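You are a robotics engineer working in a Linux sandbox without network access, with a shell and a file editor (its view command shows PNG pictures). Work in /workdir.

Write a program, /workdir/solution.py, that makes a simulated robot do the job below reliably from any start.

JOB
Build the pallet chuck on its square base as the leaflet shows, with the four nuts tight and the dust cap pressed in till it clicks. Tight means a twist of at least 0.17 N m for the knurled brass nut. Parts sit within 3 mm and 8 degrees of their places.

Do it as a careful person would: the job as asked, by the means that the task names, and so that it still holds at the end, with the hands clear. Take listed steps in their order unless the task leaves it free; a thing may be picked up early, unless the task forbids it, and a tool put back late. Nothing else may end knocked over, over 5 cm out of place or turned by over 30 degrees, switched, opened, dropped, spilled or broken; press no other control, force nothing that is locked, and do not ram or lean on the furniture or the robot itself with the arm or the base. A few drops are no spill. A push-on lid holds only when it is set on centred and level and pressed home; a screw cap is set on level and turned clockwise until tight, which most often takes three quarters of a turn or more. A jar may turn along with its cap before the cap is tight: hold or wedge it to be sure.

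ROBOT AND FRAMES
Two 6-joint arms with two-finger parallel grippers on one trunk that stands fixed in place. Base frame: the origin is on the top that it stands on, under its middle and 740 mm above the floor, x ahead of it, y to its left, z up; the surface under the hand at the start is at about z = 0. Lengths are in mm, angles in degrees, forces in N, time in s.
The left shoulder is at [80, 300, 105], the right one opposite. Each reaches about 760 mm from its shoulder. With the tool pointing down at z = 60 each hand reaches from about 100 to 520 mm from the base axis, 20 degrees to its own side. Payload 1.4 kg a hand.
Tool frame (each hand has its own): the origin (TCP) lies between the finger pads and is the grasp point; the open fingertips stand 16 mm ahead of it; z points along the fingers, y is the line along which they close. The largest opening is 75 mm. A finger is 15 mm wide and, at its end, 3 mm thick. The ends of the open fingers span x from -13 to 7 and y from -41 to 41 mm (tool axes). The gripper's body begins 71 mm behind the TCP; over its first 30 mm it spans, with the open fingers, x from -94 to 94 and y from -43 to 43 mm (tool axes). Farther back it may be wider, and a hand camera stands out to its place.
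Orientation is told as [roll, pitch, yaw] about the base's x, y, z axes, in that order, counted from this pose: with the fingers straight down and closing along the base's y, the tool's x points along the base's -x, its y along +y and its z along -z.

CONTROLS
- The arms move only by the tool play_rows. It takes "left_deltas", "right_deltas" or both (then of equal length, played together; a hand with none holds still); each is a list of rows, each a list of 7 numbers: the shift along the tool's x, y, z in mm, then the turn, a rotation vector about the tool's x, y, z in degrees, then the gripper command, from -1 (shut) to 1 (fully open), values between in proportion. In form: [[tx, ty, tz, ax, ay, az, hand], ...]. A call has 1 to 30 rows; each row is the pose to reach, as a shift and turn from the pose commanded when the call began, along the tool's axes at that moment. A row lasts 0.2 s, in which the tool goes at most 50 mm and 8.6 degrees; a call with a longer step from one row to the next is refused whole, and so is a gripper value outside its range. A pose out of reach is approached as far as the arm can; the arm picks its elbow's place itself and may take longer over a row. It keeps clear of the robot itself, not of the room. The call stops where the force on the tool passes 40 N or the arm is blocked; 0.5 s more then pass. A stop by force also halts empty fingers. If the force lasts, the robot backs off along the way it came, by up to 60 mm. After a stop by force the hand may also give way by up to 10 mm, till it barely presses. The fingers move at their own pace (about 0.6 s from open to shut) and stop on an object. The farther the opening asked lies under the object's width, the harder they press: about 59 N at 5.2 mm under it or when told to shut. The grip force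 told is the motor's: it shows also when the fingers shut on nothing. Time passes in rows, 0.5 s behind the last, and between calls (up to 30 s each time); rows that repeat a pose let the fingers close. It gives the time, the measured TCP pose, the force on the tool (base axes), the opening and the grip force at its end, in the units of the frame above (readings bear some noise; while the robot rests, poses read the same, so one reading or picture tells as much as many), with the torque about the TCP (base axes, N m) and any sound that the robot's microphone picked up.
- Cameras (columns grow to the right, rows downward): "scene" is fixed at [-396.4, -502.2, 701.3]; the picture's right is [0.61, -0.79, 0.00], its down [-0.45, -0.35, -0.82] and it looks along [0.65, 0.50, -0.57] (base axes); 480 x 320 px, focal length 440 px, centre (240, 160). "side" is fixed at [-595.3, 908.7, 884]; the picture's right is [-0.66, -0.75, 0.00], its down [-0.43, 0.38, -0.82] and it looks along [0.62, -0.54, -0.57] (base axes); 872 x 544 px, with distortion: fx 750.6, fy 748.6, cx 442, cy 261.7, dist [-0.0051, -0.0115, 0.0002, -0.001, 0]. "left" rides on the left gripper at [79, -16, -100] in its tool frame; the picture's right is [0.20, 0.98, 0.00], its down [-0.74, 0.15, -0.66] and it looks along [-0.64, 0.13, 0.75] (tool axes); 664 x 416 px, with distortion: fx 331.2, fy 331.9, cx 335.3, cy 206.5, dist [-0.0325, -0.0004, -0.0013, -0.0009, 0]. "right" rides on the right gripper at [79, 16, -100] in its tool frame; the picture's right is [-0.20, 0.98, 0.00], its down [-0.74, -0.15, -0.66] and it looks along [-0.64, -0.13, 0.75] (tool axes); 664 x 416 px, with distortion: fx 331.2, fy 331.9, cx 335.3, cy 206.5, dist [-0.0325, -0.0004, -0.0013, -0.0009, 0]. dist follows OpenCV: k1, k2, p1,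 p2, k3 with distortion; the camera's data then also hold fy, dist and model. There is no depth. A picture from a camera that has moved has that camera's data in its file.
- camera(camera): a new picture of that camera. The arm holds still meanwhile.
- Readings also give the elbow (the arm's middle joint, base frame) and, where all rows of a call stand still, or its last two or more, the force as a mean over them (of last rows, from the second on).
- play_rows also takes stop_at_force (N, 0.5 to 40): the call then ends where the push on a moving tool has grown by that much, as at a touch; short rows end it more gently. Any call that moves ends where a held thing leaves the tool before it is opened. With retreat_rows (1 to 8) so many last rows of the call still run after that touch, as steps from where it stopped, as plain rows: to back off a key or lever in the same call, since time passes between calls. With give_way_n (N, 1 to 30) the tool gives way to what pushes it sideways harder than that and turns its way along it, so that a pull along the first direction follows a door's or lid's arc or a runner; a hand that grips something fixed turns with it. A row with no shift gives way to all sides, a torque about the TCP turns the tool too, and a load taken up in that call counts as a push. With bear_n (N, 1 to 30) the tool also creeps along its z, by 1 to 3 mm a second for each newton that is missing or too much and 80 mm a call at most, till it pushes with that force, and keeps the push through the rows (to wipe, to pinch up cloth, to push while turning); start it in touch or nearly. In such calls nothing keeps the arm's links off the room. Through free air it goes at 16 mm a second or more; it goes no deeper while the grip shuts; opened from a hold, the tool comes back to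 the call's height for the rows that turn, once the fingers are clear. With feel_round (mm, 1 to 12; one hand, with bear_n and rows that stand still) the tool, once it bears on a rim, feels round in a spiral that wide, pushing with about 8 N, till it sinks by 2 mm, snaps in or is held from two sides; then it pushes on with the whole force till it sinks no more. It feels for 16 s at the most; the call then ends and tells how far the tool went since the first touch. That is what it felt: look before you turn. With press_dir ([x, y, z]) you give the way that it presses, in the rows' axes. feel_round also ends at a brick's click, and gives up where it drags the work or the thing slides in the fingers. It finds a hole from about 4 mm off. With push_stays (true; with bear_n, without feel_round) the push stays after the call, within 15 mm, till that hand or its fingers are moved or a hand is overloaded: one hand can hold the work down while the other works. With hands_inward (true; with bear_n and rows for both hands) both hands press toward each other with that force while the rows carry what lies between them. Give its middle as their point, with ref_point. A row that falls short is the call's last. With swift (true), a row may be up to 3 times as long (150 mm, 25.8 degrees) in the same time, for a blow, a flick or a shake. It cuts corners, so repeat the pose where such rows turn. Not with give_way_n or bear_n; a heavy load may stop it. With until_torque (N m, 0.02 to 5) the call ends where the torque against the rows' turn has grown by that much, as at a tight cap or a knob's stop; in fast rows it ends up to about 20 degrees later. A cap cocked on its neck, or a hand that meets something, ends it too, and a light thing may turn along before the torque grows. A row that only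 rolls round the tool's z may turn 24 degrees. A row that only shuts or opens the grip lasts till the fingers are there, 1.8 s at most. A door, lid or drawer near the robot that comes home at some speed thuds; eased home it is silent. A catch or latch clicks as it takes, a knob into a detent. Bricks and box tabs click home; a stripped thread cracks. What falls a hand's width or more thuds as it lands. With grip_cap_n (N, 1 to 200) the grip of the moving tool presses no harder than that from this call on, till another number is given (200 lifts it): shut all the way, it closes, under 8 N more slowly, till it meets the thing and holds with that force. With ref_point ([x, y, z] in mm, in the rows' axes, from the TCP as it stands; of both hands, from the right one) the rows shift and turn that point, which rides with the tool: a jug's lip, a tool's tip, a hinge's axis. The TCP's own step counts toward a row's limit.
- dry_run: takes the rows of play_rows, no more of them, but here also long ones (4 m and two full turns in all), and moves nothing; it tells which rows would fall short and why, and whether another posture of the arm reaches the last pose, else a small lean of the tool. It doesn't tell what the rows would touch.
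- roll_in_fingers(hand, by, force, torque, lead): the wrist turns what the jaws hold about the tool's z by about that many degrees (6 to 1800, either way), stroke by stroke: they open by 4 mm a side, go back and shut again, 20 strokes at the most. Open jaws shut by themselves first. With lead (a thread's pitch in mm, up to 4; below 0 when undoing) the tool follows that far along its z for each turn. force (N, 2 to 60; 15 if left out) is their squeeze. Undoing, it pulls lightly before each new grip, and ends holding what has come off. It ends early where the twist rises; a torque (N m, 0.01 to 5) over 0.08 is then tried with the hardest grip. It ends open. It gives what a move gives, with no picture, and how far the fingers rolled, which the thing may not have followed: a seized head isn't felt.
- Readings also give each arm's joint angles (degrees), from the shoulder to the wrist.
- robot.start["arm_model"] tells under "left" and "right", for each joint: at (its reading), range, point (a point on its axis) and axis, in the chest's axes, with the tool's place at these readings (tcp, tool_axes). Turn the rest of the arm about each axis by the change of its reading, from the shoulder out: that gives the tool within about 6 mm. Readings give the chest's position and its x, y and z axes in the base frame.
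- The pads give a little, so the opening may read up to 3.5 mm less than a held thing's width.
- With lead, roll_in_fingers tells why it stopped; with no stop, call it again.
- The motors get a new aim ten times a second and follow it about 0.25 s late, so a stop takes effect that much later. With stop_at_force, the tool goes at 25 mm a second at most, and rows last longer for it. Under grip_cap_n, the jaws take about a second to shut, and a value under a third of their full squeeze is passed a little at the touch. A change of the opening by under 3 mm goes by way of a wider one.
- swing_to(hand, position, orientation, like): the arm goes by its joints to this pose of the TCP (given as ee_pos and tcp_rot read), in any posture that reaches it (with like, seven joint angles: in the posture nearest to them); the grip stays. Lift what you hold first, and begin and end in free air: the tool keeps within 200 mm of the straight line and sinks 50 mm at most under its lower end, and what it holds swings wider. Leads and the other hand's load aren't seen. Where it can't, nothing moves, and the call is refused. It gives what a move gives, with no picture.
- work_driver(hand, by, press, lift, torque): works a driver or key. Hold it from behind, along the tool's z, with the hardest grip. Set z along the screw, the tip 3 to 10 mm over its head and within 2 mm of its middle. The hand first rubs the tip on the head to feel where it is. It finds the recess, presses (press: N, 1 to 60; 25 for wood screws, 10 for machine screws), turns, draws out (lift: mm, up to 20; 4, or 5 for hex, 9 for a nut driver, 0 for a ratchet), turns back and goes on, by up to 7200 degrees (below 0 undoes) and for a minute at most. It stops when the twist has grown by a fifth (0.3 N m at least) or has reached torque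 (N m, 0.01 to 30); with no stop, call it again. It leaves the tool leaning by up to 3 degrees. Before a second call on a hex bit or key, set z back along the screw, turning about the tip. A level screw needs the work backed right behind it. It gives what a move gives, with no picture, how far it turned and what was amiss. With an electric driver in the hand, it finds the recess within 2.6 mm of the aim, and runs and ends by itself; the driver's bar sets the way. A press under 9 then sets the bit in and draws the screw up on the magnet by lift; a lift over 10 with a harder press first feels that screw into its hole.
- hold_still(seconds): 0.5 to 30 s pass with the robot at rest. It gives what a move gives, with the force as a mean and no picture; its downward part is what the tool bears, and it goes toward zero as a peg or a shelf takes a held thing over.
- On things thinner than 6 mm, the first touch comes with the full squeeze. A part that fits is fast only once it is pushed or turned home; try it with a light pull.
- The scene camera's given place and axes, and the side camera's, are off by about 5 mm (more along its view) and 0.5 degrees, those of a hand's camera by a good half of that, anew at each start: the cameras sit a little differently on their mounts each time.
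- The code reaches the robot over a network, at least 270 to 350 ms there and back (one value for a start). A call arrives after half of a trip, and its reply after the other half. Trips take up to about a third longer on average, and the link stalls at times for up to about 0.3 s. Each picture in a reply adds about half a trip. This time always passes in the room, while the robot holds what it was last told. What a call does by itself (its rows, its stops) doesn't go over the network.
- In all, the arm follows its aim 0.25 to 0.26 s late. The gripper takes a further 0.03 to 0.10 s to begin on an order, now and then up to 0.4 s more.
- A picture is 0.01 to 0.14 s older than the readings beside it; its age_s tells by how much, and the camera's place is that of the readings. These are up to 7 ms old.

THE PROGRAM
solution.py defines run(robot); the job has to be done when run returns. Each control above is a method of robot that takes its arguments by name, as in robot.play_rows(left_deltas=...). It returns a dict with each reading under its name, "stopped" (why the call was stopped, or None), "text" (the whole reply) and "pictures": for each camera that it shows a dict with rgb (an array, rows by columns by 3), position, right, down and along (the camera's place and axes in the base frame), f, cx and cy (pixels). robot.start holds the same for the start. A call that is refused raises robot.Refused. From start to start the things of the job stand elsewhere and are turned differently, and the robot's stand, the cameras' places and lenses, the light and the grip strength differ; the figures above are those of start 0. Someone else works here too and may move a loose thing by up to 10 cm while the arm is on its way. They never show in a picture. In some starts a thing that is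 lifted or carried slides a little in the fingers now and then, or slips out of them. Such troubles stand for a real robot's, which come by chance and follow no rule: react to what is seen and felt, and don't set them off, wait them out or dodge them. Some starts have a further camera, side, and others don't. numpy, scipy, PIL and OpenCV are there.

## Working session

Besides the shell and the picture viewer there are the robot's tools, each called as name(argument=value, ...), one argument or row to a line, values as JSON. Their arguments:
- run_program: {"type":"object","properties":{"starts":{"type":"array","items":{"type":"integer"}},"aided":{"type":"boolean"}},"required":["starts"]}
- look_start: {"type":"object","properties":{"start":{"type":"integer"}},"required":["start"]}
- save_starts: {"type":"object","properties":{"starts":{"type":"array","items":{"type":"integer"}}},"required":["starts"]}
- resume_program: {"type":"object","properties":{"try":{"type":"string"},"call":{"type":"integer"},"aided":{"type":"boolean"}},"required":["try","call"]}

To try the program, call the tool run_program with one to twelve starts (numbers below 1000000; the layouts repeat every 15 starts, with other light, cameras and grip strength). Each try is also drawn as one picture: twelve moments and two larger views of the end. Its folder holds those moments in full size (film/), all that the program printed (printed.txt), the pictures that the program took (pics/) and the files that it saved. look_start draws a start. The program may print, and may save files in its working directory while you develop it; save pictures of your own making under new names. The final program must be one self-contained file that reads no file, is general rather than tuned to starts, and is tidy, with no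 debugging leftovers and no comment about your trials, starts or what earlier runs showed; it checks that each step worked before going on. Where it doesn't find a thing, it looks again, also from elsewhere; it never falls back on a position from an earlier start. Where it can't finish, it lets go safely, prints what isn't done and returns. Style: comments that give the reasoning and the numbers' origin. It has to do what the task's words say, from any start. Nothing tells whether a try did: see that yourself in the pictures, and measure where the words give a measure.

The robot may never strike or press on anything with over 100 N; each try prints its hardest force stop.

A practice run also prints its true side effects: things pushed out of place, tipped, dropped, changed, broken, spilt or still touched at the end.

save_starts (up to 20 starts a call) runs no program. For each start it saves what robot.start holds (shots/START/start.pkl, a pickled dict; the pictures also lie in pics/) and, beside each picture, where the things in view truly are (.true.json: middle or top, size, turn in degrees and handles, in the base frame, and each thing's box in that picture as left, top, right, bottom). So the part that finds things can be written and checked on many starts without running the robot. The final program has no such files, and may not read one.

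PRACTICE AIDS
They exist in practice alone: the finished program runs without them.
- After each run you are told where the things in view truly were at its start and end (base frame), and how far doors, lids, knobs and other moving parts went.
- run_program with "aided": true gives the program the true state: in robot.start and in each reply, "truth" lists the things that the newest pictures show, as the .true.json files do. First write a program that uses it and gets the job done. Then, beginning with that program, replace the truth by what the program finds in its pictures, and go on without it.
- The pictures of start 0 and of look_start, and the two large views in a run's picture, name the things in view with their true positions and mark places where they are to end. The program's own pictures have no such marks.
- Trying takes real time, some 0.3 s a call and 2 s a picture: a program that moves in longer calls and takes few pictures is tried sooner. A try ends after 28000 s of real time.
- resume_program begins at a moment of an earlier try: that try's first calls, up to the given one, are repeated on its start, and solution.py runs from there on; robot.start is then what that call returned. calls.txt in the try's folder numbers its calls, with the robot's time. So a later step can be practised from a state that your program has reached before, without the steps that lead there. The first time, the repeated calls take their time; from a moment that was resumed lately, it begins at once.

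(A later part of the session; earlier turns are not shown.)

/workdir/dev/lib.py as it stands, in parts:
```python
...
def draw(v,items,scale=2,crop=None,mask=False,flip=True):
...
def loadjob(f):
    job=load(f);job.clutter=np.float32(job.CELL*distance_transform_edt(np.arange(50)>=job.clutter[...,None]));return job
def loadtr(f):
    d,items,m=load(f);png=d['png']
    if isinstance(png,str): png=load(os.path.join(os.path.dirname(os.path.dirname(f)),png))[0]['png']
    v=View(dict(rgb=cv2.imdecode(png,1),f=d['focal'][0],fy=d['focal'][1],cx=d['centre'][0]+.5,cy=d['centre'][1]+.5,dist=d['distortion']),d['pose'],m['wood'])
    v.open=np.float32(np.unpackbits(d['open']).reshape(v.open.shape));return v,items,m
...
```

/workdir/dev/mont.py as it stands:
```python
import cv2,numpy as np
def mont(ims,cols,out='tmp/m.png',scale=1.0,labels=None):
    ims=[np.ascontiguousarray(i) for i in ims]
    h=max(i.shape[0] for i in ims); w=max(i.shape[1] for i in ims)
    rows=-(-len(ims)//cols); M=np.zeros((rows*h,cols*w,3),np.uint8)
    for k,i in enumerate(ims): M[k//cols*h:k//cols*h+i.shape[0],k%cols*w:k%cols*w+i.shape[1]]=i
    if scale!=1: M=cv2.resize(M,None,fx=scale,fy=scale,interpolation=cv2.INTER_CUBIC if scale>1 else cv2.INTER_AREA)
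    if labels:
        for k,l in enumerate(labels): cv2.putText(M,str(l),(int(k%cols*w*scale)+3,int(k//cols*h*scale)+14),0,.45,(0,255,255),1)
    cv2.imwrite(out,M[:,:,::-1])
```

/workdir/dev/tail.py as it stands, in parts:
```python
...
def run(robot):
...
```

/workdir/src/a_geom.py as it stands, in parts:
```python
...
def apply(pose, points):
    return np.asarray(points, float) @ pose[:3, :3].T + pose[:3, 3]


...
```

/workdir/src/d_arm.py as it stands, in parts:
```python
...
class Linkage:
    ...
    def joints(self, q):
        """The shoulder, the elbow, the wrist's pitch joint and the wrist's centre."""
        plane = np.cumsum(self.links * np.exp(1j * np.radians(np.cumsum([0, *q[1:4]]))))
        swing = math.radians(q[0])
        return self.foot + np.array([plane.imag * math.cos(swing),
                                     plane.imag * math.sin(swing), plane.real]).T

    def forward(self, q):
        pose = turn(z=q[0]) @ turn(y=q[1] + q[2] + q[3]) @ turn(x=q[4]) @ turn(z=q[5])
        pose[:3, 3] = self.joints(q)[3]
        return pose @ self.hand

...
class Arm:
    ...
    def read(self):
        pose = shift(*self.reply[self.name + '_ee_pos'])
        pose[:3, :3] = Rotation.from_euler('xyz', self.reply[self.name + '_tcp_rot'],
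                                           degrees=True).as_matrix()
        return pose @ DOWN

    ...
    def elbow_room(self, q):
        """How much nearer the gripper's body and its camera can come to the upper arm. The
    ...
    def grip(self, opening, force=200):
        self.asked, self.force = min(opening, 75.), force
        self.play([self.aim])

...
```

```bash
cd /workdir && grep -a 'twist' runs/017_start35/log.txt | awk '$1<525 || ($1>700 && $1<751)' | cut -c1-110; for s in 38 40 42 43 44; do echo == $s; grep -a 'STROKE\| nut \|twist\|stroke' runs/017_start$s/log.txt | grep -av PLAN | awk '$2=="STROKE"{printf "\n%s %s %d: ",$1,$4,$5;z=99} $2=="nut"{z=$5; if(z<72) printf "z%.1f ",$5-70} ($2=="stroke"||$2=="twist")&&z<72{s=$0; sub(/^[^[]*\[ */,"",s); sub(/ *\].*/,"",s); split(s,a," "); printf "%s%d ", ($2=="twist"?"":"s"),a[3]}'; echo; done
```

```text
519 twist 2.50 [-9. 26. 3.] 0.62 lag[-0.3 1.1 0. ] F[0. 0. 0.] w20.9
520 twist 5 [-18. 28. 6.] 0.65 lag[-0.3 0.8 -0. ] F[-1. 1. -0.] w20.9
521 twist 7.50 [-9. 29. 8.] 0.91 lag[0.3 1.7 0.1] F[ 2. 0. -0.] w20.9
522 twist 10 [1. 3. 2.] 0.14 lag[-0.3 1.1 0.1] F[2. 0. 1.] w20.9
701 twist 5 [-2. 21. 29.] 1.78 lag[ 0.2 3.5 -0.1] F[-1. 1. 0.] w20.4
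702 twist 7.50 [-19. -29. 41.] 2.05 lag[ 0.3 3.3 -0.3] F[-6. 1. -0.] w20.4
710 twist 2.50 [ 5. 16. 31.] 1.95 lag[ 0.8 0.2 -1. ] F[-2. 1. -0.] w20.3
711 twist 5 [11. 12. 46.] 2.57 lag[ 0.5 0. -0.9] F[-2. 0. -0.] w20.3
719 twist 2.50 [-2. 17. 12.] 1.33 lag[-0.4 -0.2 -1.4] F[ 5. -4. 1.] w20.2
720 twist 5 [-11. -21. 25.] 1.80 lag[ 0.4 1.4 -1.7] F[ 1. -2. -1.] w20.3
721 twist 7.50 [ 1. 11. 32.] 2.05 lag[ 0.6 1.2 -1.9] F[-1. -0. -0.] w20.3
722 twist 10 [ 8. 0. 41.] 2.05 lag[ 0.9 1.6 -1.5] F[ 2. -3. 0.] w20.2
731 twist 2.50 [-1. -2. 31.] 1.17 lag[ 1.1 0.6 -0.2] F[-2. 1. 0.] w20.3
732 twist 5 [-12. 0. 25.] 1.59 lag[ 0.9 0.2 -0.2] F[-2. 0. -0.] w20.3
733 twist 7.50 [ 0. 3. 24.] 1.72 lag[ 1. 0.3 -0.2] F[-2. -1. 1.] w20.3
734 twist 10 [-4. 4. 30.] 1.88 lag[ 0.9 0.2 -0.2] F[-1. -1. -0.] w20.3
739 twist 2.50 [-1. -4. 25.] 1.11 lag[ 0.4 2.9 -0.7] F[-3. -0. 0.] w20.3
740 twist 5 [-6. 24. 26.] 1.43 lag[ 0.3 2.9 -0.7] F[-0. -0. 0.] w20.4
741 twist 7.50 [-2. 11. 26.] 1.81 lag[ 0.5 2.6 -0.9] F[-1. -0. 1.] w20.3
742 twist 10 [ 0. 24. 25.] 1.60 lag[ 0.4 2.9 -0.8] F[-2. -0. -1.] w20.0
747 twist 2.50 [12. -8. 40.] 1.60 lag[ 1.2 2.3 -1.4] F[ 2. -3. 2.] w20.7
== 38

579 21 0: z1.3 s10 z0.7 
610 13 16: z1.9 s4 z1.5 s8 z1.1 s14 z0.8 4 13 17 20 s18 z0.7 25 45 
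670 19 8: z1.7 s3 z1.0 4 6 5 11 s10 z0.8 22 36 
716 21 0: z1.5 s12 z0.8 10 16 10 15 
755 20 0: z1.0 27 30 38 
768 21 0: z0.8 7 4 9 6 s26 z0.6 25 31 38 
786 12 16: z0.8 16 34 
795 19 8: z0.9 40 
804 21 0: z1.0 22 33 
== 40

455 21 0: z1.5 s10 z0.8 
487 19 8: z1.9 s8 z1.3 s8 z0.6 4 9 17 9 s10 z0.4 20 33 30 50 
536 21 0: z1.7 s12 z1.0 11 9 10 18 s21 z0.9 29 29 35 
581 21 0: z1.3 s15 z0.7 20 16 23 20 s14 z0.6 30 40 
625 21 0: z0.7 4 8 9 -1 s18 z0.6 37 
641 19 8: z0.6 42 
649 21 0: z0.9 35 
658 21 0: z0.5 23 38 
== 42

657 21 0: z1.3 s9 z0.7 
691 21 0: z1.8 s7 z1.1 s12 z0.5 8 7 3 9 s13 z-0.1 30 27 24 25 s18 z0.7 40 
743 21 0: z1.2 s4 z0.5 6 2 4 8 s9 z0.3 17 21 32 27 s14 z0.5 19 25 27 42 
797 21 0: z1.6 s21 z0.9 16 17 21 24 s10 z0.5 19 24 32 28 s15 z1.0 25 34 
850 21 0: z0.7 1 4 8 10 s21 z0.5 35 
866 21 0: z0.5 35 
875 21 0: z-0.3 27 39 
885 21 0: z1.2 29 26 33 
== 43

479 21 0: z1.8 s6 z1.2 
505 19 8: z1.6 s6 z0.9 6 11 9 12 s11 z0.3 9 10 3 0 s12 z-0.3 10 6 5 1 s13 z-0.7 28 27 38 
567 19 8: z1.9 s-1 z1.2 s-3 z0.6 4 9 -1 -1 s20 z0.2 19 13 35 
615 20 0: z1.8 s4 z1.2 s10 z0.5 5 6 3 8 s15 z-0.1 10 16 14 16 s19 z-0.4 22 18 41 
667 21 0: z1.1 6 5 4 4 s9 z0.5 5 5 5 6 s6 z0.1 18 19 25 25 s9 z-0.2 21 34 
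701 19 8: z0.0 24 61 
712 19 8: z0.4 4 2 3 5 s8 z0.5 19 32 
730 20 0: z-0.4 15 19 16 33 
== 44

603 16 8: z1.6 s6 z1.1 
635 13 8: z1.9 s8 z1.4 s1 z1.0 4 8 1 5 s4 z0.6 4 6 6 4 s7 z0.2 6 6 10 7 s14 z0.2 28 21 28 40 
709 11 24: z1.9 s9 z1.6 s5 z1.2 s6 z0.9 9 9 6 9 s2 z0.6 3 5 10 -2 s6 z0.3 9 7 5 11 s15 z0.1 16 21 13 15 s4 z-0.0 22 -7 7 18 s22 z-0.0 16 32 40 
802 20 0: z1.6 s8 z1.0 5 7 5 3 s10 z0.5 8 11 2 14 s23 z0.2 21 17 27 36 
857 16 8: z1.0 6 7 4 3 s5 z0.4 8 7 11 8 s-1 z-0.1 8 1 7 2 s14 z-0.4 16 24 24 24 s13 z-0.5 26 39 
900 13 8: z0.1 50 
911 9 16: z-0.3 4 12 17 19 s4 z-0.3 26 36 
930 20 0: z0.2 10 14 3 20 s15 z0.3 26 36 
```

```bash
cd /workdir
for s in 36 41; do echo == $s; grep -a -m3 -B4 -A1 'out of reach, app' runs/017_start$s/log.txt | grep -av 'base\|held' | sed 's/play_rows.*can: //; s/, "right joints.*//' | cut -c1-150; grep -a 'TROUBLE\|out of reach, app' runs/017_start$s/log.txt | sed 's/play_rows.*can: //; s/, "right joints.*//;s/the arm would meet the robot.s//' | tail -n +8 | head -8| cut -c1-120;  done; for s in 36 38 39 42 43; do echo == $s;  grep -a -B3 -A9 '!!.*left the tool' runs/017_start$s/log.txt | grep -av '!!' | sed 's/stopped in row.*one//' | cut -c1-110; done
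```

```text
== 36
508 done 0.75 1.00 [-0.1 0.2 0.4 0.9 -1.5 0. ]
508 CHECKPOINT real 1372 sim 841 cpu 96 MB 195
508 PLAN nut 21.09 21.09 True right [ 136.5 -308.9] 33.00 22
509   !! row 18 (row 18: the arm would meet the robot's body; short by 4.0 mm and 1.0 degrees)"
509 TROUBLE the right arm stopped: out of reach [-28.9 -6. 38.3 -4.1 7.2 -12.8]
509 PLAN nut 28.05 28.05 True right [ 136.5 -308.9] 33.00 22
512   !! row 1 (row 1: the arm would meet the robot's body; short by 8.0 mm and 4.0 degrees)"
512 TROUBLE the right arm stopped: out of reach [-28.9 -6.1 38.4 -4.1 7.2 -12.8]
512 PLAN nut 35.01 35.01 True right [ 136.5 -308.9] 33.00 22
515   !! row 1 (row 1: the arm would meet the robot's body; short by 8.0 mm and 4.0 degrees)"
515 TROUBLE the right arm stopped: out of reach [-28.9 -6.1 38.4 -4.1 7.2 -12.8]
515 TROUBLE the right arm stopped: out of reach [-28.9 -6.1 38.4 -4.1 7.2 -12.8]
518   !! row 1 (row 1:  body; short by 8.0 mm and 4.0 degrees)"
518 TROUBLE the right arm stopped: out of reach [-28.9 -6.1 38.4 -4.1 7.2 -12.8]
521   !! row 1 (row 1:  body; short by 5.0 mm and 6.0 degrees)"
521 TROUBLE the right arm stopped: out of reach [-28.9 -6.1 38.4 -4.1 7.2 -12.8]
524   !! row 1 (row 1:  body; short by 8.0 mm and 4.0 degrees)"
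524 TROUBLE the right arm stopped: out of reach [-28.9 -6.1 38.4 -4.1 7.2 -12.8]
531   !! row 1 (row 1:  body; short by 7.0 mm and 0.0 degrees)"
== 41
491 done 0.69 0.90 [ 0.1 0.1 0.1 0.4 -0.1 0. ]
491 CHECKPOINT real 1386 sim 818 cpu 102 MB 196
491 PLAN nut 4.49 4.49 True right [ 106. -408.4] 12.00 22
493 pick 0.65 1.00 [ 0.1 -0.7 0.4 -0. 0. 0. ]
495   !! row 1 (row 1: the arm would meet the robot's body; short by 3.0 mm and 1.0 degrees)"
495 TROUBLE the right arm stopped: out of reach [-92.5 -13.3 48.3 -31.2 2.4 -26.3]
496   !! row 2 (row 2: the arm would meet the robot's body; short by 4.0 mm and 0.0 degrees)"
496 TROUBLE the right arm stopped: out of reach [-92.3 -14.2 47. -28.6 2.3 -26.4]
497   !! row 1 (row 1: the arm would meet the robot's body; short by 9.0 mm and 0.0 degrees)"
497 TROUBLE the right arm stopped: out of reach [-92.3 -14.2 47. -28.6 2.3 -26.4]
498   !! row 1 (row 1:  body; short by 8.0 mm and 0.0 degrees)"
498 TROUBLE the right arm stopped: out of reach [-92.3 -14.2 47. -28.6 2.3 -26.4]
499   !! row 1 (row 1:  body; short by 7.0 mm and 0.0 degrees)"
499 TROUBLE the right arm stopped: out of reach [-92.2 -14.2 46.8 -28.2 2.3 -26.4]
500   !! row 1 (row 1:  body; short by 8.0 mm and 0.0 degrees)"
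500 TROUBLE the right arm stopped: out of reach [-92.2 -14.2 46.8 -28.2 2.3 -26.4]
501   !! row 1 (row 1:  body; short by 9.0 mm and 0.0 degrees)"
501 TROUBLE the right arm stopped: out of reach [-92.2 -14.2 46.8 -28.2 2.3 -26.4]
== 36
56 pick 0.81 0.87 [0.9 1. 0.1 0. 0.1 0. ]
58 pick 0.78 0.85 [-0.2 0.2 0.1 -0. 0.1 0. ]
61 grip [ 0.4 -0.8 0.3 0.1 -0.2 -0.1] lag[0.2 0.4 1.4] F[0. 0. 1.] w14.3
62 TROUBLE the left arm stopped:  [ 57.1 -10.5 39.9 -28.3 2.8 15. ]
74 FOUND seal 1.36 [197. 433.]
74 PLAN seal 6.87 6.87 True left [197. 433.] 0.00 14.30
76 pick 0.76 0.83 [ 0.5 0.6 -0. 0.1 -0.1 -0. ]
78 pick 0.74 0.81 [ 0.1 0.1 -0. 0.1 -0.1 -0. ]
80 grip [ 0.1 -0.9 -0.1 0.2 0.1 0.2] lag[-0.5 -0.9 1. ] F[-1. -0. 0.] w14.5
82 held 0.67 0.69 0.66 [ 0.1 0.1 -0.1 -0.4 -0.4 0. ]
84 held 0.83 0.69 0.83 [-0.1 -0. 0.1 -0.1 0.1 0.3]
84 base 0.77 0.53 [0.2 0.3 0.3 0.1 0.2 0. ]
== 38
749 twist 5 [-17. -22. 16.] 0.26 lag[ 2. 2.4 -2.2] F[ 2. -2. 2.] w20.0
750 twist 7.50 [20. 20. 10.] 0.94 lag[ 1.6 2.1 -2.5] F[-0. -1. 0.] w20.0
751 twist 10 [ 3. 3. 15.] 0.94 lag[ 1.6 2.2 -2.5] F[-4. 2. -0.] w20.0
752 TROUBLE the left arm stopped:  [-49.1 34.8 -23.4 -18.4 0.9 2.9]
755 STROKE left 20 0.00
759 base 0.69 0.57 [ 1.3 -0.7 -0.5 0.2 0. 0.2]
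759 nut 0.76 1.00 71.04 1399.70
763 twist 2.50 [-22. -25. 27.] 1.49 lag[-0.1 -0.3 -1.4] F[-2. 2. -0.] w20.3
764 twist 5 [-10. -1. 30.] 2.08 lag[-0.8 -1.1 -1.6] F[-3. 2. -0.] w20.3
765 twist 7.50 [ 4. 5. 38.] 2.47 lag[-0.1 -0.9 -1.3] F[-2. -0. -0.] w20.3
768 CHECKPOINT real 2608 sim 1412 cpu 102 MB 195
768 STROKE left 21 0.00
== 39
345 pick 0.79 0.79 [-0.1 0.2 -0.3 -0. -0.1 0. ]
347 grip [ 0.3 0.1 0.8 -0.1 0.2 0. ] lag[0.3 0.8 2.2] F[1. 0. 1.] w57.2
349 held 0.80 0.69 0.79 [ 0.2 -0.3 -0. 0.2 -0.3 0. ]
350 TROUBLE the right arm stopped:  [ 7.7 21. -11.3 -7. 1.2 6.7]
364 refind 0.77 1.00 [ 0.6 -0.5 0.1 0.1 -0.4 0.3]
364 base 0.26 1.00 [-1.9 -0.1 0.3 -0.2 0. -0.1]
364 base 0.26 1.00 [-2. -0.1 0.3 -0.1 0. -0.1]
364 base 0.29 0.74 [-0.3 -0.2 -0.1 -0.2 0.2 -0.1]
364 base 0.30 0.75 [-0.3 -0.2 -0.2 -0.2 0.2 -0.2]
364 base 0.25 0.32 [-0.2 0.2 0.5 -0.2 0.1 -0.1]
364 base 0.25 0.32 [-0.2 0.2 0.5 -0.2 0.1 -0.1]
478 FOUND cover 0.07 [ 379.9 -285.9]
== 42
447 grip [ 0.5 -0.1 1.2 0.1 0. -0.1] lag[-1.5 0.2 0.6] F[ 0. -0. -0.] w27.0
449 held 0.50 0.75 0.50 [-0.5 0. -0.3 0.4 -1.1 -0.1]
450 TROUBLE the left arm stopped:  [-13.1 12.3 1.2 -10.1 0.2 -1. ]
--
931 grip [ 0.3 0.1 0.5 0. -0. -0.3] lag[-0.2 1.3 -0.6] F[ 0. -0. -0.] w11.2
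933 held 0.79 0.40 0.76 [-0.4 -0.1 -0. 0. 2.5 -0. ]
934 TROUBLE the right arm stopped:  [ 4.8 -5. 11.6 -16. -3. -28.8]
== 43
271 pick 0.58 0.93 [-0.1 0.2 0.1 0.1 -0.2 -0. ]
273 grip [-0.1 -0.2 1. 0.2 0.2 -0. ] lag[ 0.4 -0.6 1.2] F[0. 2. 1.] w26.7
275 held 0.55 0.76 0.54 [ 0.6 0. -0.2 0.3 -1.4 -0.1]
276 TROUBLE the left arm stopped:  [ 21.5 6.3 6.2 -13.8 1.8 -8.1]
288 FOUND piston 0.89 [265. 446.8]
288 PLAN piston 14.98 14.98 True left [265. 446.8] 0.00 28
290 pick 0.61 0.98 [-4.1 -0.9 -0.9 0. 0.1 0. ]
292 pick 0.58 0.93 [-1.1 -1.3 1.6 0.2 -0.2 0. ]
294 grip [ 0.2 0.2 1. 0.1 0.6 -0.2] lag[ 0.8 -0.6 1. ] F[ 2. 0. -0.] w26.9
296 held 0.57 0.75 0.44 [ 0.8 0. -0.3 0.7 -1.5 0.1]
298 held 0.56 0.75 0.56 [ 0. -0. -0.1 -0.3 0.1 -0. ]
298 base 0.69 0.44 [ 1.1 -0.5 0.4 0.2 0.1 0.1]
```

```bash
cd /workdir && grep -a "dry_run" runs/015_start1/texts.txt | cut -d' ' -f2- | sed 's/[0-9][0-9.]*/N/g' | cut -c1-330 | sort | uniq -c | sort -rn | head -4; grep -l dry_run tmp/*.py dev/*.py; python - <<'E'
exec(open('dev/lib.py').read())
for s,n,q in ((36,508,[-28.9,-6.1,38.4,-4.1,7.2,-12.8]),(41,491,[-92.3,-14.2,47,-28.6,2.3,-26.4])):
    j=loadjob(f'runs/017_start{s}/state_{n}.pkl');a=j.arms[1];q=np.array(q);T=a.linkage.forward(q)
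    print(a.elbow_room(q),a.linkage.joints(q).round().tolist(),T[:3,3],apply(T,[(-44,0,-90),a.mount[:3,3],(79,16,-100)]).round().tolist(),a.linkage.limits.tolist())
E
grep -a "out of reach" runs/014_start0/log.txt | head -2 | cut -c1-200; grep -a -m1 -B12 'TROUBLE.*40 N' runs/017_start42/log.txt | grep -av 'base\|!!' | cut -c1-130;  grep -a 'TROUBLE\|SKIP\|PLAN\|FOUND' runs/017_start42/log.txt | sed 's/stopped in row.*one//' | cut -c1-100 | head -50
```

```text
    278 dry_run {} ['every row is in reach']
     31 dry_run {} ["left hand would fall short: row N (row N: the arm would meet the robot's body; short by N mm and N degrees; no clear posture reaches the last pose from here)"]
     26 dry_run {} ["right hand would fall short: row N (row N: the arm would meet the robot's body; short by N mm and N degrees; no clear posture reaches the last pose from here)"]
      9 dry_run {} ["left hand would fall short: row N, N (row N: the arm would meet the robot's body; short by N mm and N degrees; another posture of the arm reaches the last pose)"]
tmp/x6.py
dev/tail.py
3.2743560949761132 [[77.0, -310.0, 105.0], [53.0, -296.0, 368.0], [262.0, -412.0, 288.0], [232.0, -395.0, 222.0]] [ 145.44 -312.23   98.34] [[205.0, -369.0, 156.0], [140.0, -285.0, 225.0], [141.0, -287.0, 224.0]] [[-148.0, -88.0, -62.0, -178.0, -88.0, -118.0], [173.0, 118.0, 85.0, -2.0, 88.0, 118.0]]
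24.19795742211265 [[59.0, -320.0, 105.0], [62.0, -255.0, 361.0], [52.0, -494.0, 279.0], [52.0, -488.0, 205.0]] [  80.65 -437.76   42.94] [[56.0, -483.0, 129.0], [125.0, -384.0, 145.0], [128.0, -384.0, 149.0]] [[-148.0, -88.0, -62.0, -178.0, -88.0, -118.0], [173.0, 118.0, 85.0, -2.0, 88.0, 118.0]]
185 above 34.00 [-0.2 -0.1] lag[ 0.8 -0.9 -0.1] F[ 0. -1. 0.] w11.3
186 down 31.07 [-1. 0.] lag[0.6 0.1 1. ] F[1. 0. 1.] w11.3
187 down 28.98 [0.1 0.1] lag[0.7 0.2 2.9] F[2. 0. 1.] w11.3
188 down 28.93 [0.2 0. ] lag[0.6 0.1 6.7] F[ 1. -0. 4.] w11.3
189 rub 28.97 [-0.5 0.2] lag[0.5 0.3 4.2] F[0. 2. 2.] w11.3
190 down 28.76 [-0.5 0.7] lag[0.2 0.6 8. ] F[-0. 2. 4.] w11.3
191 rub 28.82 [-3. 1.4] lag[0.2 2.7 4.2] F[-0. 2. 2.] w11.3
192 down 28.69 [-2.8 1.3] lag[-0.3 5.4 8.1] F[1. 0. 5.] w11.3
193 TROUBLE the spring does not go in [-54.1 3.9 24.2 -26.5 -0.4 -3.2]
197 held 0.50 0.44 0.50 [ 0.1 0.1 -0. -0.1 0.2 -0. ]
198 TROUBLE the left arm stopped: stopped in row 4 (left hand): the force on the tool passed its limit at 40 N (the readings are f
54 PLAN seal 6.62 6.62 True left [216.8 453.5] 0.00 14.30
75 PLAN spring 0.88 0.88 True left [101.2 48.7] 0.00 12
106 PLAN spring 1.17 1.17 True left [310.1 52.2] 0.00 12
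134 PLAN spring 1.26 1.26 True left [389.9 453.7] 0.00 12
193 TROUBLE the spring does not go in [-54.1 3.9 24.2 -26.5 -0.4 -3.2]
198 TROUBLE the left arm stopped:  [ -4.1 -5.1 36.2 -29.5 0.3 19.5]
214 PLAN spring 1.45 1.45 True left [238.4 346.5] 0.00 12
239 PLAN spring 1.35 1.35 True left [263.8 584.6] 0.00 12
305 TROUBLE the spring does not go in [-44.2 6.4 22.5 -26.8 -0.3 2.1]
316 PLAN spring 1.20 1.20 True left [238. 344.3] 0.00 12
346 PLAN spring 2.99 2.99 True left [ 71.9 -61.8] 0.00 12
346 TROUBLE the left arm has no clear way [-52. 3. 23.4 -23.1 0.4 -50.3]
347 PLAN spring 4.32 4.32 True right [ 71.9 -61.8] 0.00 12
376 PLAN spring 12.99 12.99 True left [122.2 372.2] 24.00 12
402 PLAN barrel 0.67 0.67 True left [347.8 258.3] 0.00 15
404 TROUBLE the barrel is not where it was [ -0. 16. 9.8 -23. 0.6 4.1]
411 FOUND barrel 2.07 [284.4 262.6]
411 PLAN barrel 0.71 0.71 True left [284.4 262.6] 0.00 15
436 PLAN piston 14.24 14.24 True left [342.4 388.6] 0.00 28
450 TROUBLE the left arm stopped:  [-13.1 12.3 1.2 -10.1 0.2 -1. ]
462 FOUND piston 0.21 [344.2 390.3]
462 PLAN piston 14.59 14.59 True left [344.2 390.3] 0.00 28
490 PLAN ball cage 3.91 3.91 True left [331.9 139.1] 0.00 40
522 PLAN cover 1.78 1.78 True left [318.1 -84. ] 8.00 58
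555 PLAN nut 0.58 0.58 True left [ 96.9 136.4] 0.00 22
580 PLAN nut 0.90 0.90 True left [168.9 -36.8] 0.00 22
603 PLAN nut 1.01 1.01 True right [120.6 -65.7] 0.00 22
629 PLAN nut 2.34 2.34 True right [ 507.6 -175.2] 8.00 22
631 TROUBLE the nut is not where it was [ 15.6 40.4 -38.1 -26. 1.9 -2.1]
638 FOUND nut 0.87 [ 509.5 -174.1]
638 PLAN nut 3.07 3.07 True right [ 509.5 -174.1] 8.00 22
895 PLAN key block 1.22 1.22 True left [217. -24.7] 0.00 12
922 PLAN key block 2.34 2.34 True right [ 238.5 -353.4] 8.00 12
934 TROUBLE the right arm stopped:  [ 4.8 -5. 11.6 -16. -3. -28.8]
946 FOUND key block 0.04 [ 269.2 -287.4]
946 PLAN key block 2.75 2.75 True right [ 207.1 -273.7] 0.00 12
967 PLAN key block 3.58 3.58 True right [ 397.1 -311.2] 16.00 12
996 PLAN key block 6.54 6.54 True right [ 269.2 -287.4] 16.00 20
1004 TROUBLE the fingers missed the key block [ -3.2 -12.6 46.5 -36.8 16.9 85.6]
1013 FOUND key block 0.11 [ 268.7 -291.1]
1013 PLAN key block 7.02 7.02 True right [ 268.7 -291.1] 16.00 20
1022 TROUBLE the fingers missed the key block [ 6.9 -9.8 44.6 -32.9 -15. -104. ]
1107 FOUND key block 0.09 [344.2 790.5]
1107 PLAN key block 44.72 44.72 True left [344.2 790.5] 32.00 12
1115 TROUBLE the key block is not where it was [ 56.3 54.3 -43.8 -37.1 12.9 19.6]
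1235 TROUBLE a key block is nowhere to be seen [ -3.2 15.9 -14.7 -3.6 0.4 92.9]
```

View /workdir/runs/017_start42/film.png

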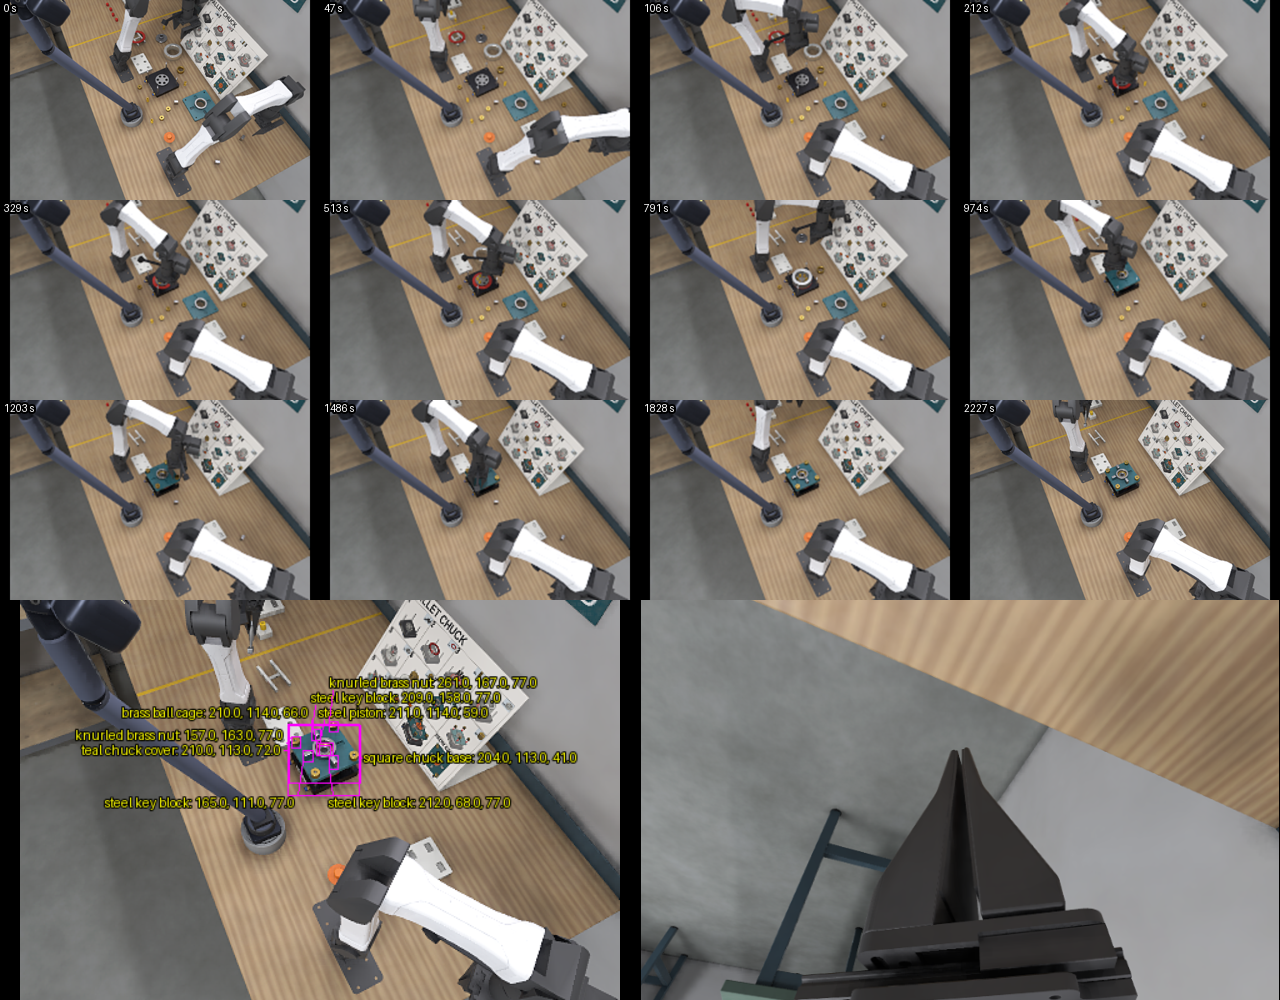

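```bash
cd /workdir && cat > dev/brief.py <<'E'
"""python dev/brief.py RUN from to : compact log"""
import sys,re
out=[]
for l in open(f'/workdir/runs/{sys.argv[1]}/log.txt',errors='ignore'):
    w=l.split()
    if not w or not w[0].isdigit() or not int(sys.argv[2])<=int(w[0])<=int(sys.argv[3]): continue
    br=[' '.join(x.split()) for x in re.findall(r'\[([^\]]*)\]',l)];t=w[1]
    if t=='!!' or t=='CHECKPOINT': continue
    if t in('down','rub'): out.append(f'{t[0]}{float(w[2]):.1f}'+(f'/F{br[-1].split()[-1]}' if 'F' in sys.argv else ''))
    elif t=='above': out.append(f'A{float(w[2]):.1f}({br[0]})')
    elif t=='held': b=br[0].split();out.append(f'\n {w[0]}held{w[2]}/{w[4]}({b[0]} {b[2]} {b[4]})')
    elif t=='base': out.append(f'base{w[2]}')
    elif t=='grip': out.append(f'grip({" ".join(br[0].split()[:3])}){w[-1]}')
    elif t=='pick': out.append(f'{w[0]}pick{w[2]}({" ".join(br[0].split()[:3])})')
    else: out.append('\n'+' '.join(w)[:120])
print(' '.join(out).replace('0.','.'))
E
python dev/brief.py 017_start42 134 202; python dev/brief.py 017_start42 239 305;  for s in 36 37 41; do n=$(grep -a 'TROUBLE the spring does not' runs/017_start$s/log.txt | cut -d' ' -f1); p=$(awk -v n=$n '$2=="PLAN" && $1<n{p=$1} END{print p}' runs/017_start$s/log.txt); python dev/brief.py 017_start$s $p $((p+36)); done
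```

```text
base.79 
134 done .73 .82 [-. -. -.4 -.2 -.2 -. ] 
134 PLAN spring 1.26 1.26 True left [389.9 453.7] .00 12 136pick.81(.7 .3 .1) 138pick.76(. .8 -.) grip(.1 .3 -1.4)w11.3 
 145held.33/.32(-1.7 -. .3) 
 147held.30/.30(. -. .3) base.82 
 149held.33/.33(-.1 -. .3) base.83 A34.6(.3 -.1) d3.9 d28.9 d28.8 r28.8 d28.6 r28.9 d28.7 
 159held.33/.33(-. -. .2) base.82 A34.5(.1 -.2) d3.8 d28.7 d28.6 r28.8 d28.7 r28.9 d29.0 
 169held.34/.34(. -. .2) base.83 A34.4(-.4 -.1) d32.0 d28.6 d28.5 r28.7 d28.5 r28.7 d28.5 
 182held.34/.34(-.1 -. .1) base.82 A34.0(-.2 -.1) d31.1 d29.0 d28.9 r29.0 d28.8 r28.8 d28.7 
193 TROUBLE the spring does not go in [-54.1 3.9 24.2 -26.5 -.4 -3.2] 
 197held.50/.50(.1 -. .2) 
198 TROUBLE the left arm stopped: stopped in row 4 (left hand): the force on the tool passed its limit at 40 N (the read
base.76 
239 done .76 .82 [ . -. . .4 -. . ] 
239 PLAN spring 1.35 1.35 True left [263.8 584.6] .00 12 241pick.79(1.8 -.1 .1) 243pick.67(-.1 .2 -.) grip(-.3 -.5 .4)w11.3 
 247held.39/.35(-1.4 -.1 .3) 
 249held.30/.30(-.1 -. .) base.83 
 252held.35/.35(-. -. .2) base.82 A34.7(.3 .3) d33.2 d3.2 d29.8 r29.8 d29.6 r29.7 d29.5 
 266held.28/.28(. -. .2) base.82 A34.5(-.5 .1) d32.1 d3.2 d3.0 r3.4 d3.3 r3.0 d29.9 
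 280held.31/.31(.1 -. .3) base.82 A34.1(-.1 -.4) d31.1 d3.1 d29.9 r29.6 d29.6 r3.1 d29.9 
 293held.32/.32(-. -. .1) base.82 A35.0(.1 .4) d32.6 d29.9 d29.9 r3.3 d3.1 r3.1 d3.0 
305 TROUBLE the spring does not go in [-44.2 6.4 22.5 -26.8 -.3 2.1]
base.83 
226 done .77 .79 [-.1 -. .2 .2 -.7 .1] 
226 PLAN spring 4.04 4.04 True left [454.2 7.1] 16.00 12 228pick.84(-.4 .9 .) 230pick.76(-.1 -.2 .1) grip(-.5 -.2 -1.6)w11.7 
 236held.27/.15(-4.7 -.1 .) 
 238held.39/.39(-.2 -. -.2) base.79 
 241held.31/.31(. . -.) base.76 A34.6(.1 .4) d3.5 d28.6 d28.4 r28.6 d28.4 r28.6 d28.6 
 253held.30/.30(-.1 -. .) base.76 A35.0(-.2 -.6) d32.4 d28.8 d28.8 r28.8 d28.7
base.81 
154 done .78 .85 [. . .9 .4 .4 . ] 
154 PLAN spring 4.10 4.10 True right [397.4 68.2] 16.00 12 156pick.79(1.7 -.7 -.) 158pick.75(-1.3 1. -.1) grip(.5 .5 .7)w11.1 
 168held.43/.43(-.1 -. .2) 
 170held.53/.53(-. -. -.1) base.78 
 172held.48/.48(.3 .1 .3) base.77 A34.1(.1 .4) d31.8 d31.5 r31.6 d31.4 r31.7 d31.6 
 181held.42/.42(.2 . .1) base.76 A33.9(-.2 -.2) d31.9 d31.6 r31.7 d31.6 r31.5 d31.3 
 190held.51/.40(.4 -1.2 -.7) base.76
base.79 
211 done .73 .70 [ . .2 .1 .1 -.3 . ] 
211 PLAN spring 6.44 6.44 True right [346.9 141.6] 16.00 12 213pick.72(3.7 4.8 .4) 215pick.71(-.8 .9 .2) grip(. .7 .1)w11.3 
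 220held.36/.26(-2.4 -.1 .6) 
 222held.29/.29(-.1 -. -.) base.77 
 225held.22/.22(-.1 -. -.) base.77 A34.6(.3 -.) d32.1 d27.6 d27.3 r27.6 d27.2 r27.4 d27.0 
 237held.28/.28(.1 . .1) base.77 A34.7(-.4 .3) d31.1 d28.3 d28.1 r27.9 d27.5 r27.7 d27.5 
 247held.30/.30(.1 -. .1) base.76
```

```bash
cd /workdir && sed -i "s/^print(.*/print(re.sub(r'\\\\b0\\\\.','.',' '.join(out)))/" dev/brief.py && cat > tmp/v1.py <<'E'
import subprocess,cv2,numpy as np,sys
rows=[]
for a in sys.argv[2:]:
    run,*p=a.split(',')
    subprocess.run(['python','dev/show.py',run,*p,*sys.argv[1].split()]);rows.append(cv2.imread('tmp/m.png'))
w=max(r.shape[1] for r in rows);cv2.imwrite('tmp/m.png',np.vstack([np.pad(r,((0,0),(0,w-r.shape[1]),(0,0))) for r in rows]))
E
python tmp/v1.py "s=3 c=380 n=4 tip=1" 017_start42,0138*pick,0145*held,0159*held,0197*held 017_start36,0230*pick,0236*held,0253*held 017_start41,0215*pick,0220*held,0237*held
```

```text
4
3
3
```

View /workdir/tmp/m.png

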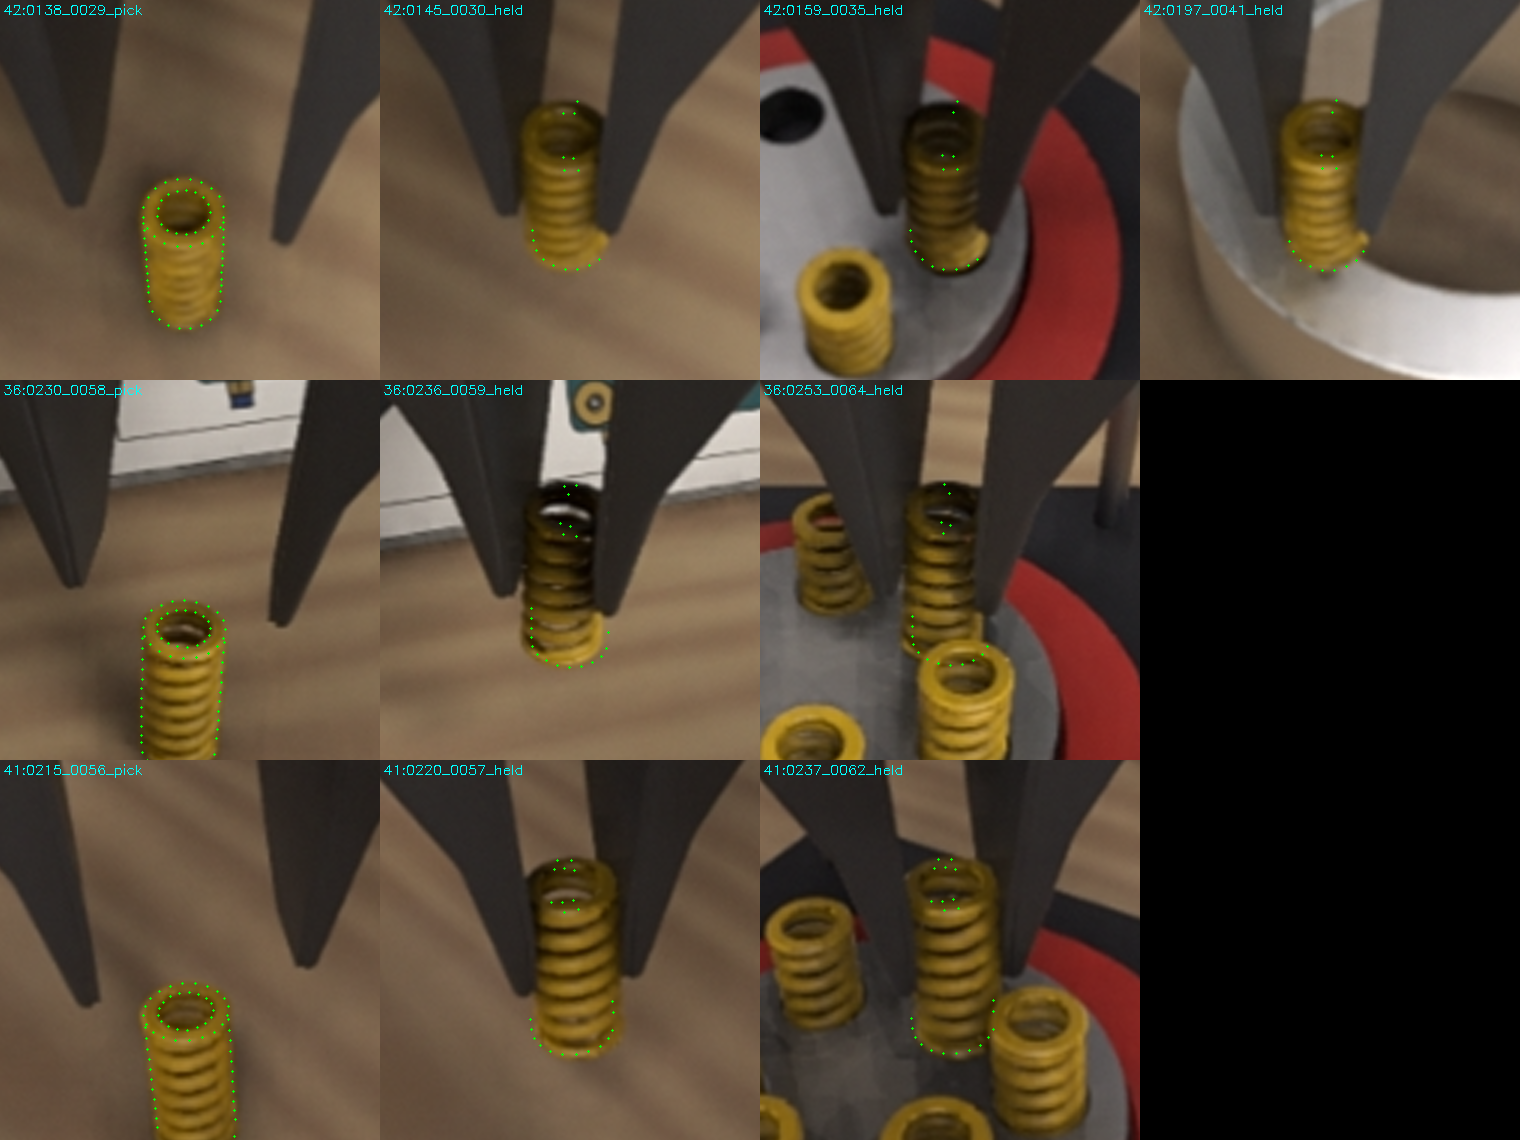

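```bash
cd /workdir && cat > dev/stat.py <<'E'
"""python dev/stat.py RUN kind : per carry tilt|grip x z|first held dx,pitch|rubs|last height"""
import sys,re,glob
for f in sorted(glob.glob(f'/workdir/runs/{sys.argv[1]}_start*/log.txt')):
    out=[]
    for blk in re.split(r'\n(?=\d+ (?:PLAN|STROKE))',open(f).read()):
        if f'PLAN {sys.argv[2]}' not in blk.split('\n')[0]: continue
        L=[l for l in blk.split('TROUBLE')[0].split('\n') if len(l.split())>1];g=lambda t:[l for l in L if l.split()[1]==t];br=lambda l:re.findall(r'\[([^\]]*)\]',l)[0].split()
        if not g('down'): continue
        h=[[float(x) for x in br(l)] for l in g('held')];gr=br(g('grip')[0])
        out.append(f"{L[0].split()[0]}:t{float(L[0].split()[-2]):.0f} y{float(gr[1]):.1f} x{h[0][0]:.1f}"+(f" p{h[0][4]:.0f}" if abs(h[0][4])>1 else '')+(f" dz{sum(x[2] for x in h):.1f}" if abs(sum(x[2] for x in h))>.7 else '')+(f" R{len(g('rub'))}@{float(L[L.index(g('rub')[0])-1].split()[2]):.1f}" if g('rub') else '')+(' FAIL' if 'TROUBLE' in blk else ''))
    print(f.split('start')[1][:-8],' | '.join(out))
E
python dev/stat.py 017 spring; python dev/stat.py 017 key | grep R; python dev/stat.py 017 cover | tr '\n' ' '
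```

```text
35 82:t0 y0.6 x-0.3 | 106:t0 y0.6 x0.5 | 129:t0 y-0.7 x-0.2 | 156:t0 y-0.1 x-0.2 | 182:t0 y-0.3 x-0.2 | 211:t24 y-0.4 x-0.0 R6@31.5
36 96:t0 y-0.8 x0.0 | 122:t0 y0.1 x0.1 | 149:t0 y0.3 x0.2 | 172:t8 y0.8 x-0.5 R2@31.4 | 199:t8 y-0.7 x-0.3 p1 | 226:t16 y-0.2 x-4.7 R8@28.4 FAIL | 304:t0 y0.2 x0.1
37 81:t0 y0.4 x-0.5 | 106:t0 y-0.7 x0.3 R2@34.1 | 132:t0 y0.4 x0.4 | 154:t16 y0.5 x-0.1 dz-1.1 R8@31.5 FAIL | 226:t0 y0.3 x-0.2 R1@31.4 | 249:t24 y-0.2 x-0.2 | 276:t24 y0.1 x-3.6 dz-1.7 R1@30.6
38 80:t0 y-0.4 x0.3 | 104:t0 y-0.2 x-0.6 | 127:t0 y0.7 x0.3 R5@31.8 | 192:t0 y0.0 x-0.8 | 219:t16 y0.3 x0.2 | 247:t12 y-0.5 x-0.7 R2@30.9
39 79:t0 y4.1 x-0.5 R1@34.5 | 110:t0 y0.5 x-0.6 R1@31.2 | 137:t0 y-1.3 x-0.8 R2@30.8 | 172:t0 y-0.2 x-0.7 | 194:t0 y-0.7 x-0.3 | 222:t32 y0.6 x-1.7 dz-1.0 R1@30.7
40 80:t0 y0.2 x-0.7 R2@31.7 | 113:t0 y0.0 x-0.2 | 137:t0 y-0.0 x0.2 | 163:t0 y0.2 x-0.5 | 190:t8 y-0.2 x-3.6 R2@28.7 | 218:t0 y-0.4 x0.6
41 81:t0 y0.4 x-0.2 | 105:t0 y0.0 x-0.7 | 127:t0 y0.5 x-1.0 | 150:t0 y0.4 x0.1 | 186:t12 y-0.7 x-0.1 | 211:t16 y0.7 x-2.4 R8@27.3 FAIL | 287:t0 y0.3 x-0.2
35 750:t8 y0.2 x-0.5 p-1 | 773:t16 y-0.0 x-1.0 | 809:t0 y-1.0 x-0.4 R2@69.3 | 839:t32 y2.8 x0.4 p-4 R8@71.4 FAIL | 919:t0 y1.4 x-0.1 p1 dz-1.8
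37 767:t8 y0.1 x-1.3 p3 R1@69.4 | 796:t8 y-0.4 x-0.1 | 821:t0 y0.1 x-0.2 R1@69.5 | 849:t0 y0.7 x-0.6
38 814:t8 y0.3 x0.2 p3 R2@70.5 | 870:t16 y0.7 x-1.3 | 900:t0 y-0.9 x-2.4 p6 dz-2.1 | 938:t32 y0.0 x0.0
40 667:t8 y-0.9 x0.4 p-1 dz-1.0 | 695:t24 y-0.6 x0.4 R2@70.7 | 735:t32 y-0.4 x0.2 R2@70.7 FAIL | 783:t0 y-0.4 x-0.5 dz1.3 | 800:t0 y1.0 x-0.2 p4
43 742:t8 y-1.5 x-0.5 | 765:t24 y0.4 x-0.4 R3@71.6 | 810:t16 y0.5 x-0.3 p-6 dz-1.0 | 832:t24 y1.1 x0.7 p8 R1@69.1
44 949:t8 y-0.1 x-0.3 p2 | 977:t8 y-0.4 x0.5 | 1003:t24 y0.5 x1.4 R2@71.7 | 1052:t33 y1.4 x-0.1 dz-1.1 R8@69.3 FAIL | 1134:t16 y-0.2 x-0.7 dz-0.8
35 377:t8 y-0.5 x-0.0 R1@81.2 36 407:t8 y-0.3 x0.0 R2@81.1 37 396:t0 y-0.1 x-0.1 R1@83.1 38 378:t16 y0.2 x-0.4 R8@82.7 FAIL | 453:t8 y0.4 x-0.1 39  40 324:t8 y-0.4 x0.1 R1@81.2 41 415:t0 y-0.2 x0.7 R2@82.5 42 522:t8 y-0.2 x0.3 dz1.3 43 347:t8 y0.4 x-0.3 44 384:t8 y0.1 x0.0 R8@80.3 FAIL | 475:t8 y0.2 x0.5 R1@67.6 Traceback (most recent call last):
  File "/workdir/dev/stat.py", line 10, in <module>
    out.append(f"{L[0].split()[0]}:t{float(L[0].split()[-2]):.0f} y{float(gr[1]):.1f} x{h[0][0]:.1f}"+(f" p{h[0][4]:.0f}" if abs(h[0][4])>1 else '')+(f" dz{sum(x[2] for x in h):.1f}" if abs(sum(x[2] for x in h))>.7 else '')+(f" R{len(g('rub'))}@{float(L[L.index(g('rub')[0])-1].split()[2]):.1f}" if g('rub') else '')+(' FAIL' if 'TROUBLE' in blk else ''))
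                                                                                                                                                                                                                                                      ~~~~~^^^^^^^^^^^^^^^^^^^^^^^^^^^^^^^^^^^^^^
ValueError: could not convert string to float: 'play_rows'
```

```bash
cd /workdir && sed -i "s/g=lambda t:\[l for l in L if l.split()\[1\]==t\]/g=lambda t:[l for l in L if l.split()[1]==t]/" dev/stat.py; python dev/brief.py 017_start38 848 870; python dev/brief.py 017_start40 755 783;  python dev/brief.py 017_start42 630 642; python dev/brief.py 017_start39 478 482; grep -ah 'SURVEY\|SKIP' runs/017_start*/log.txt | cut -c1-45 | tr '\n' ';'; python - <<'E'
exec(open('dev/lib.py').read())
ims=[];L=[]
for r,p in (('38','08[4-6]*pick'),('40','07[67]*done'),('42','063[01]*pick'),('39','048*pick')):
    for f in sorted(glob.glob(f'runs/017_start{r}/tr/{p}*'))[:2]:
        v,items,m=loadtr(f);ims.append(draw(v,items,1 if r=='39' else 2,crop=300));L.append(r+':'+f[-18:-4])
mont(ims,5,labels=L)
E
```

```text
A73.7(.3 .3) d71.1 d67.4 d65.1 d65.1 base0.61 
859 done .58 .78 [ . .1 1.9 -.2 .6 -.6] 
859 PLAN key block 3.99 3.99 True right [ 243.5 -230.9] 16.00 12 861pick0.39(.4 -.7 .3) 863pick0.33(.5 -.4 .1) 
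863 TROUBLE the key block is not where it was [ 19.4 -19.1 46.8 -35.4 15.8 70.4] 
870 FOUND key block .25 [ 244.1 -230.9] 
870 PLAN key block 4.23 4.23 True right [ 524.3 -228. ] 16.00 12
A71.8(.1 .2) d70.9 d70.7 r70.8 d70.8 r71.0 d70.9 
 763held0.60/.60(.1 . -.) base0.64 A73.0(-.1 .) d70.7 d69.8 d65.8 d64.5 base0.62 
774 done .39 .75 [-. .3 .4 -1. 1.2 .4] 
774 TROUBLE the key block does not show in its place [-26.6 5.6 12.1 -50. 11.8 19.1] 
783 refind .70 1.00 [ .3 -.6 -.1 -.4 -. -.3] base0.68 
783 done .11 .86 [ .2 -. -1.8 -.1 1.8 -.9] base0.74 
783 done .68 .77 [ . -. .6 -.4 -1.1 -. ] 
783 PLAN key block 12.52 inf False right [ 477.8 -184. ] .00 20
631pick0.00(. -. .) 
631 TROUBLE the nut is not where it was [ 15.6 40.4 -38.1 -26. 1.9 -2.1] 
638 FOUND nut .87 [ 509.5 -174.1] 
638 PLAN nut 3.07 3.07 True right [ 509.5 -174.1] 8.00 22 640pick0.57(-1.5 .9 .1) 642pick0.57(-.1 -1.6 -.3)

478 FOUND cover .07 [ 379.9 -285.9] 
478 PLAN cover 1.65 1.65 True right [ 379.9 -285.9] .00 58 480pick0.23(.9 3.2 .2) 
480 TROUBLE the cover is not where it was [ -1.9 22.4 3.2 -23.8 1.1 -28.6]
54 SURVEY [8, 4] missing [] [('bas', 318, 135;54 SURVEY [7, 5] missing [] [('bas', 261, 97,;54 SURVEY [3, 6] missing [] [('bas', 411, -23;54 SURVEY [6, 6] missing [] [('bas', 373, 65,;54 SURVEY [4, 7] missing [] [('bas', 341, -15;54 SURVEY [8, 5] missing [] [('bas', 378, 151;54 SURVEY [4, 7] missing [] [('bas', 373, -17;54 SURVEY [5, 5] missing [] [('bas', 210, 112;54 SURVEY [6, 5] missing [] [('bas', 334, 12,;54 SURVEY [5, 6] missing [] [('bas', 348, -57;
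```

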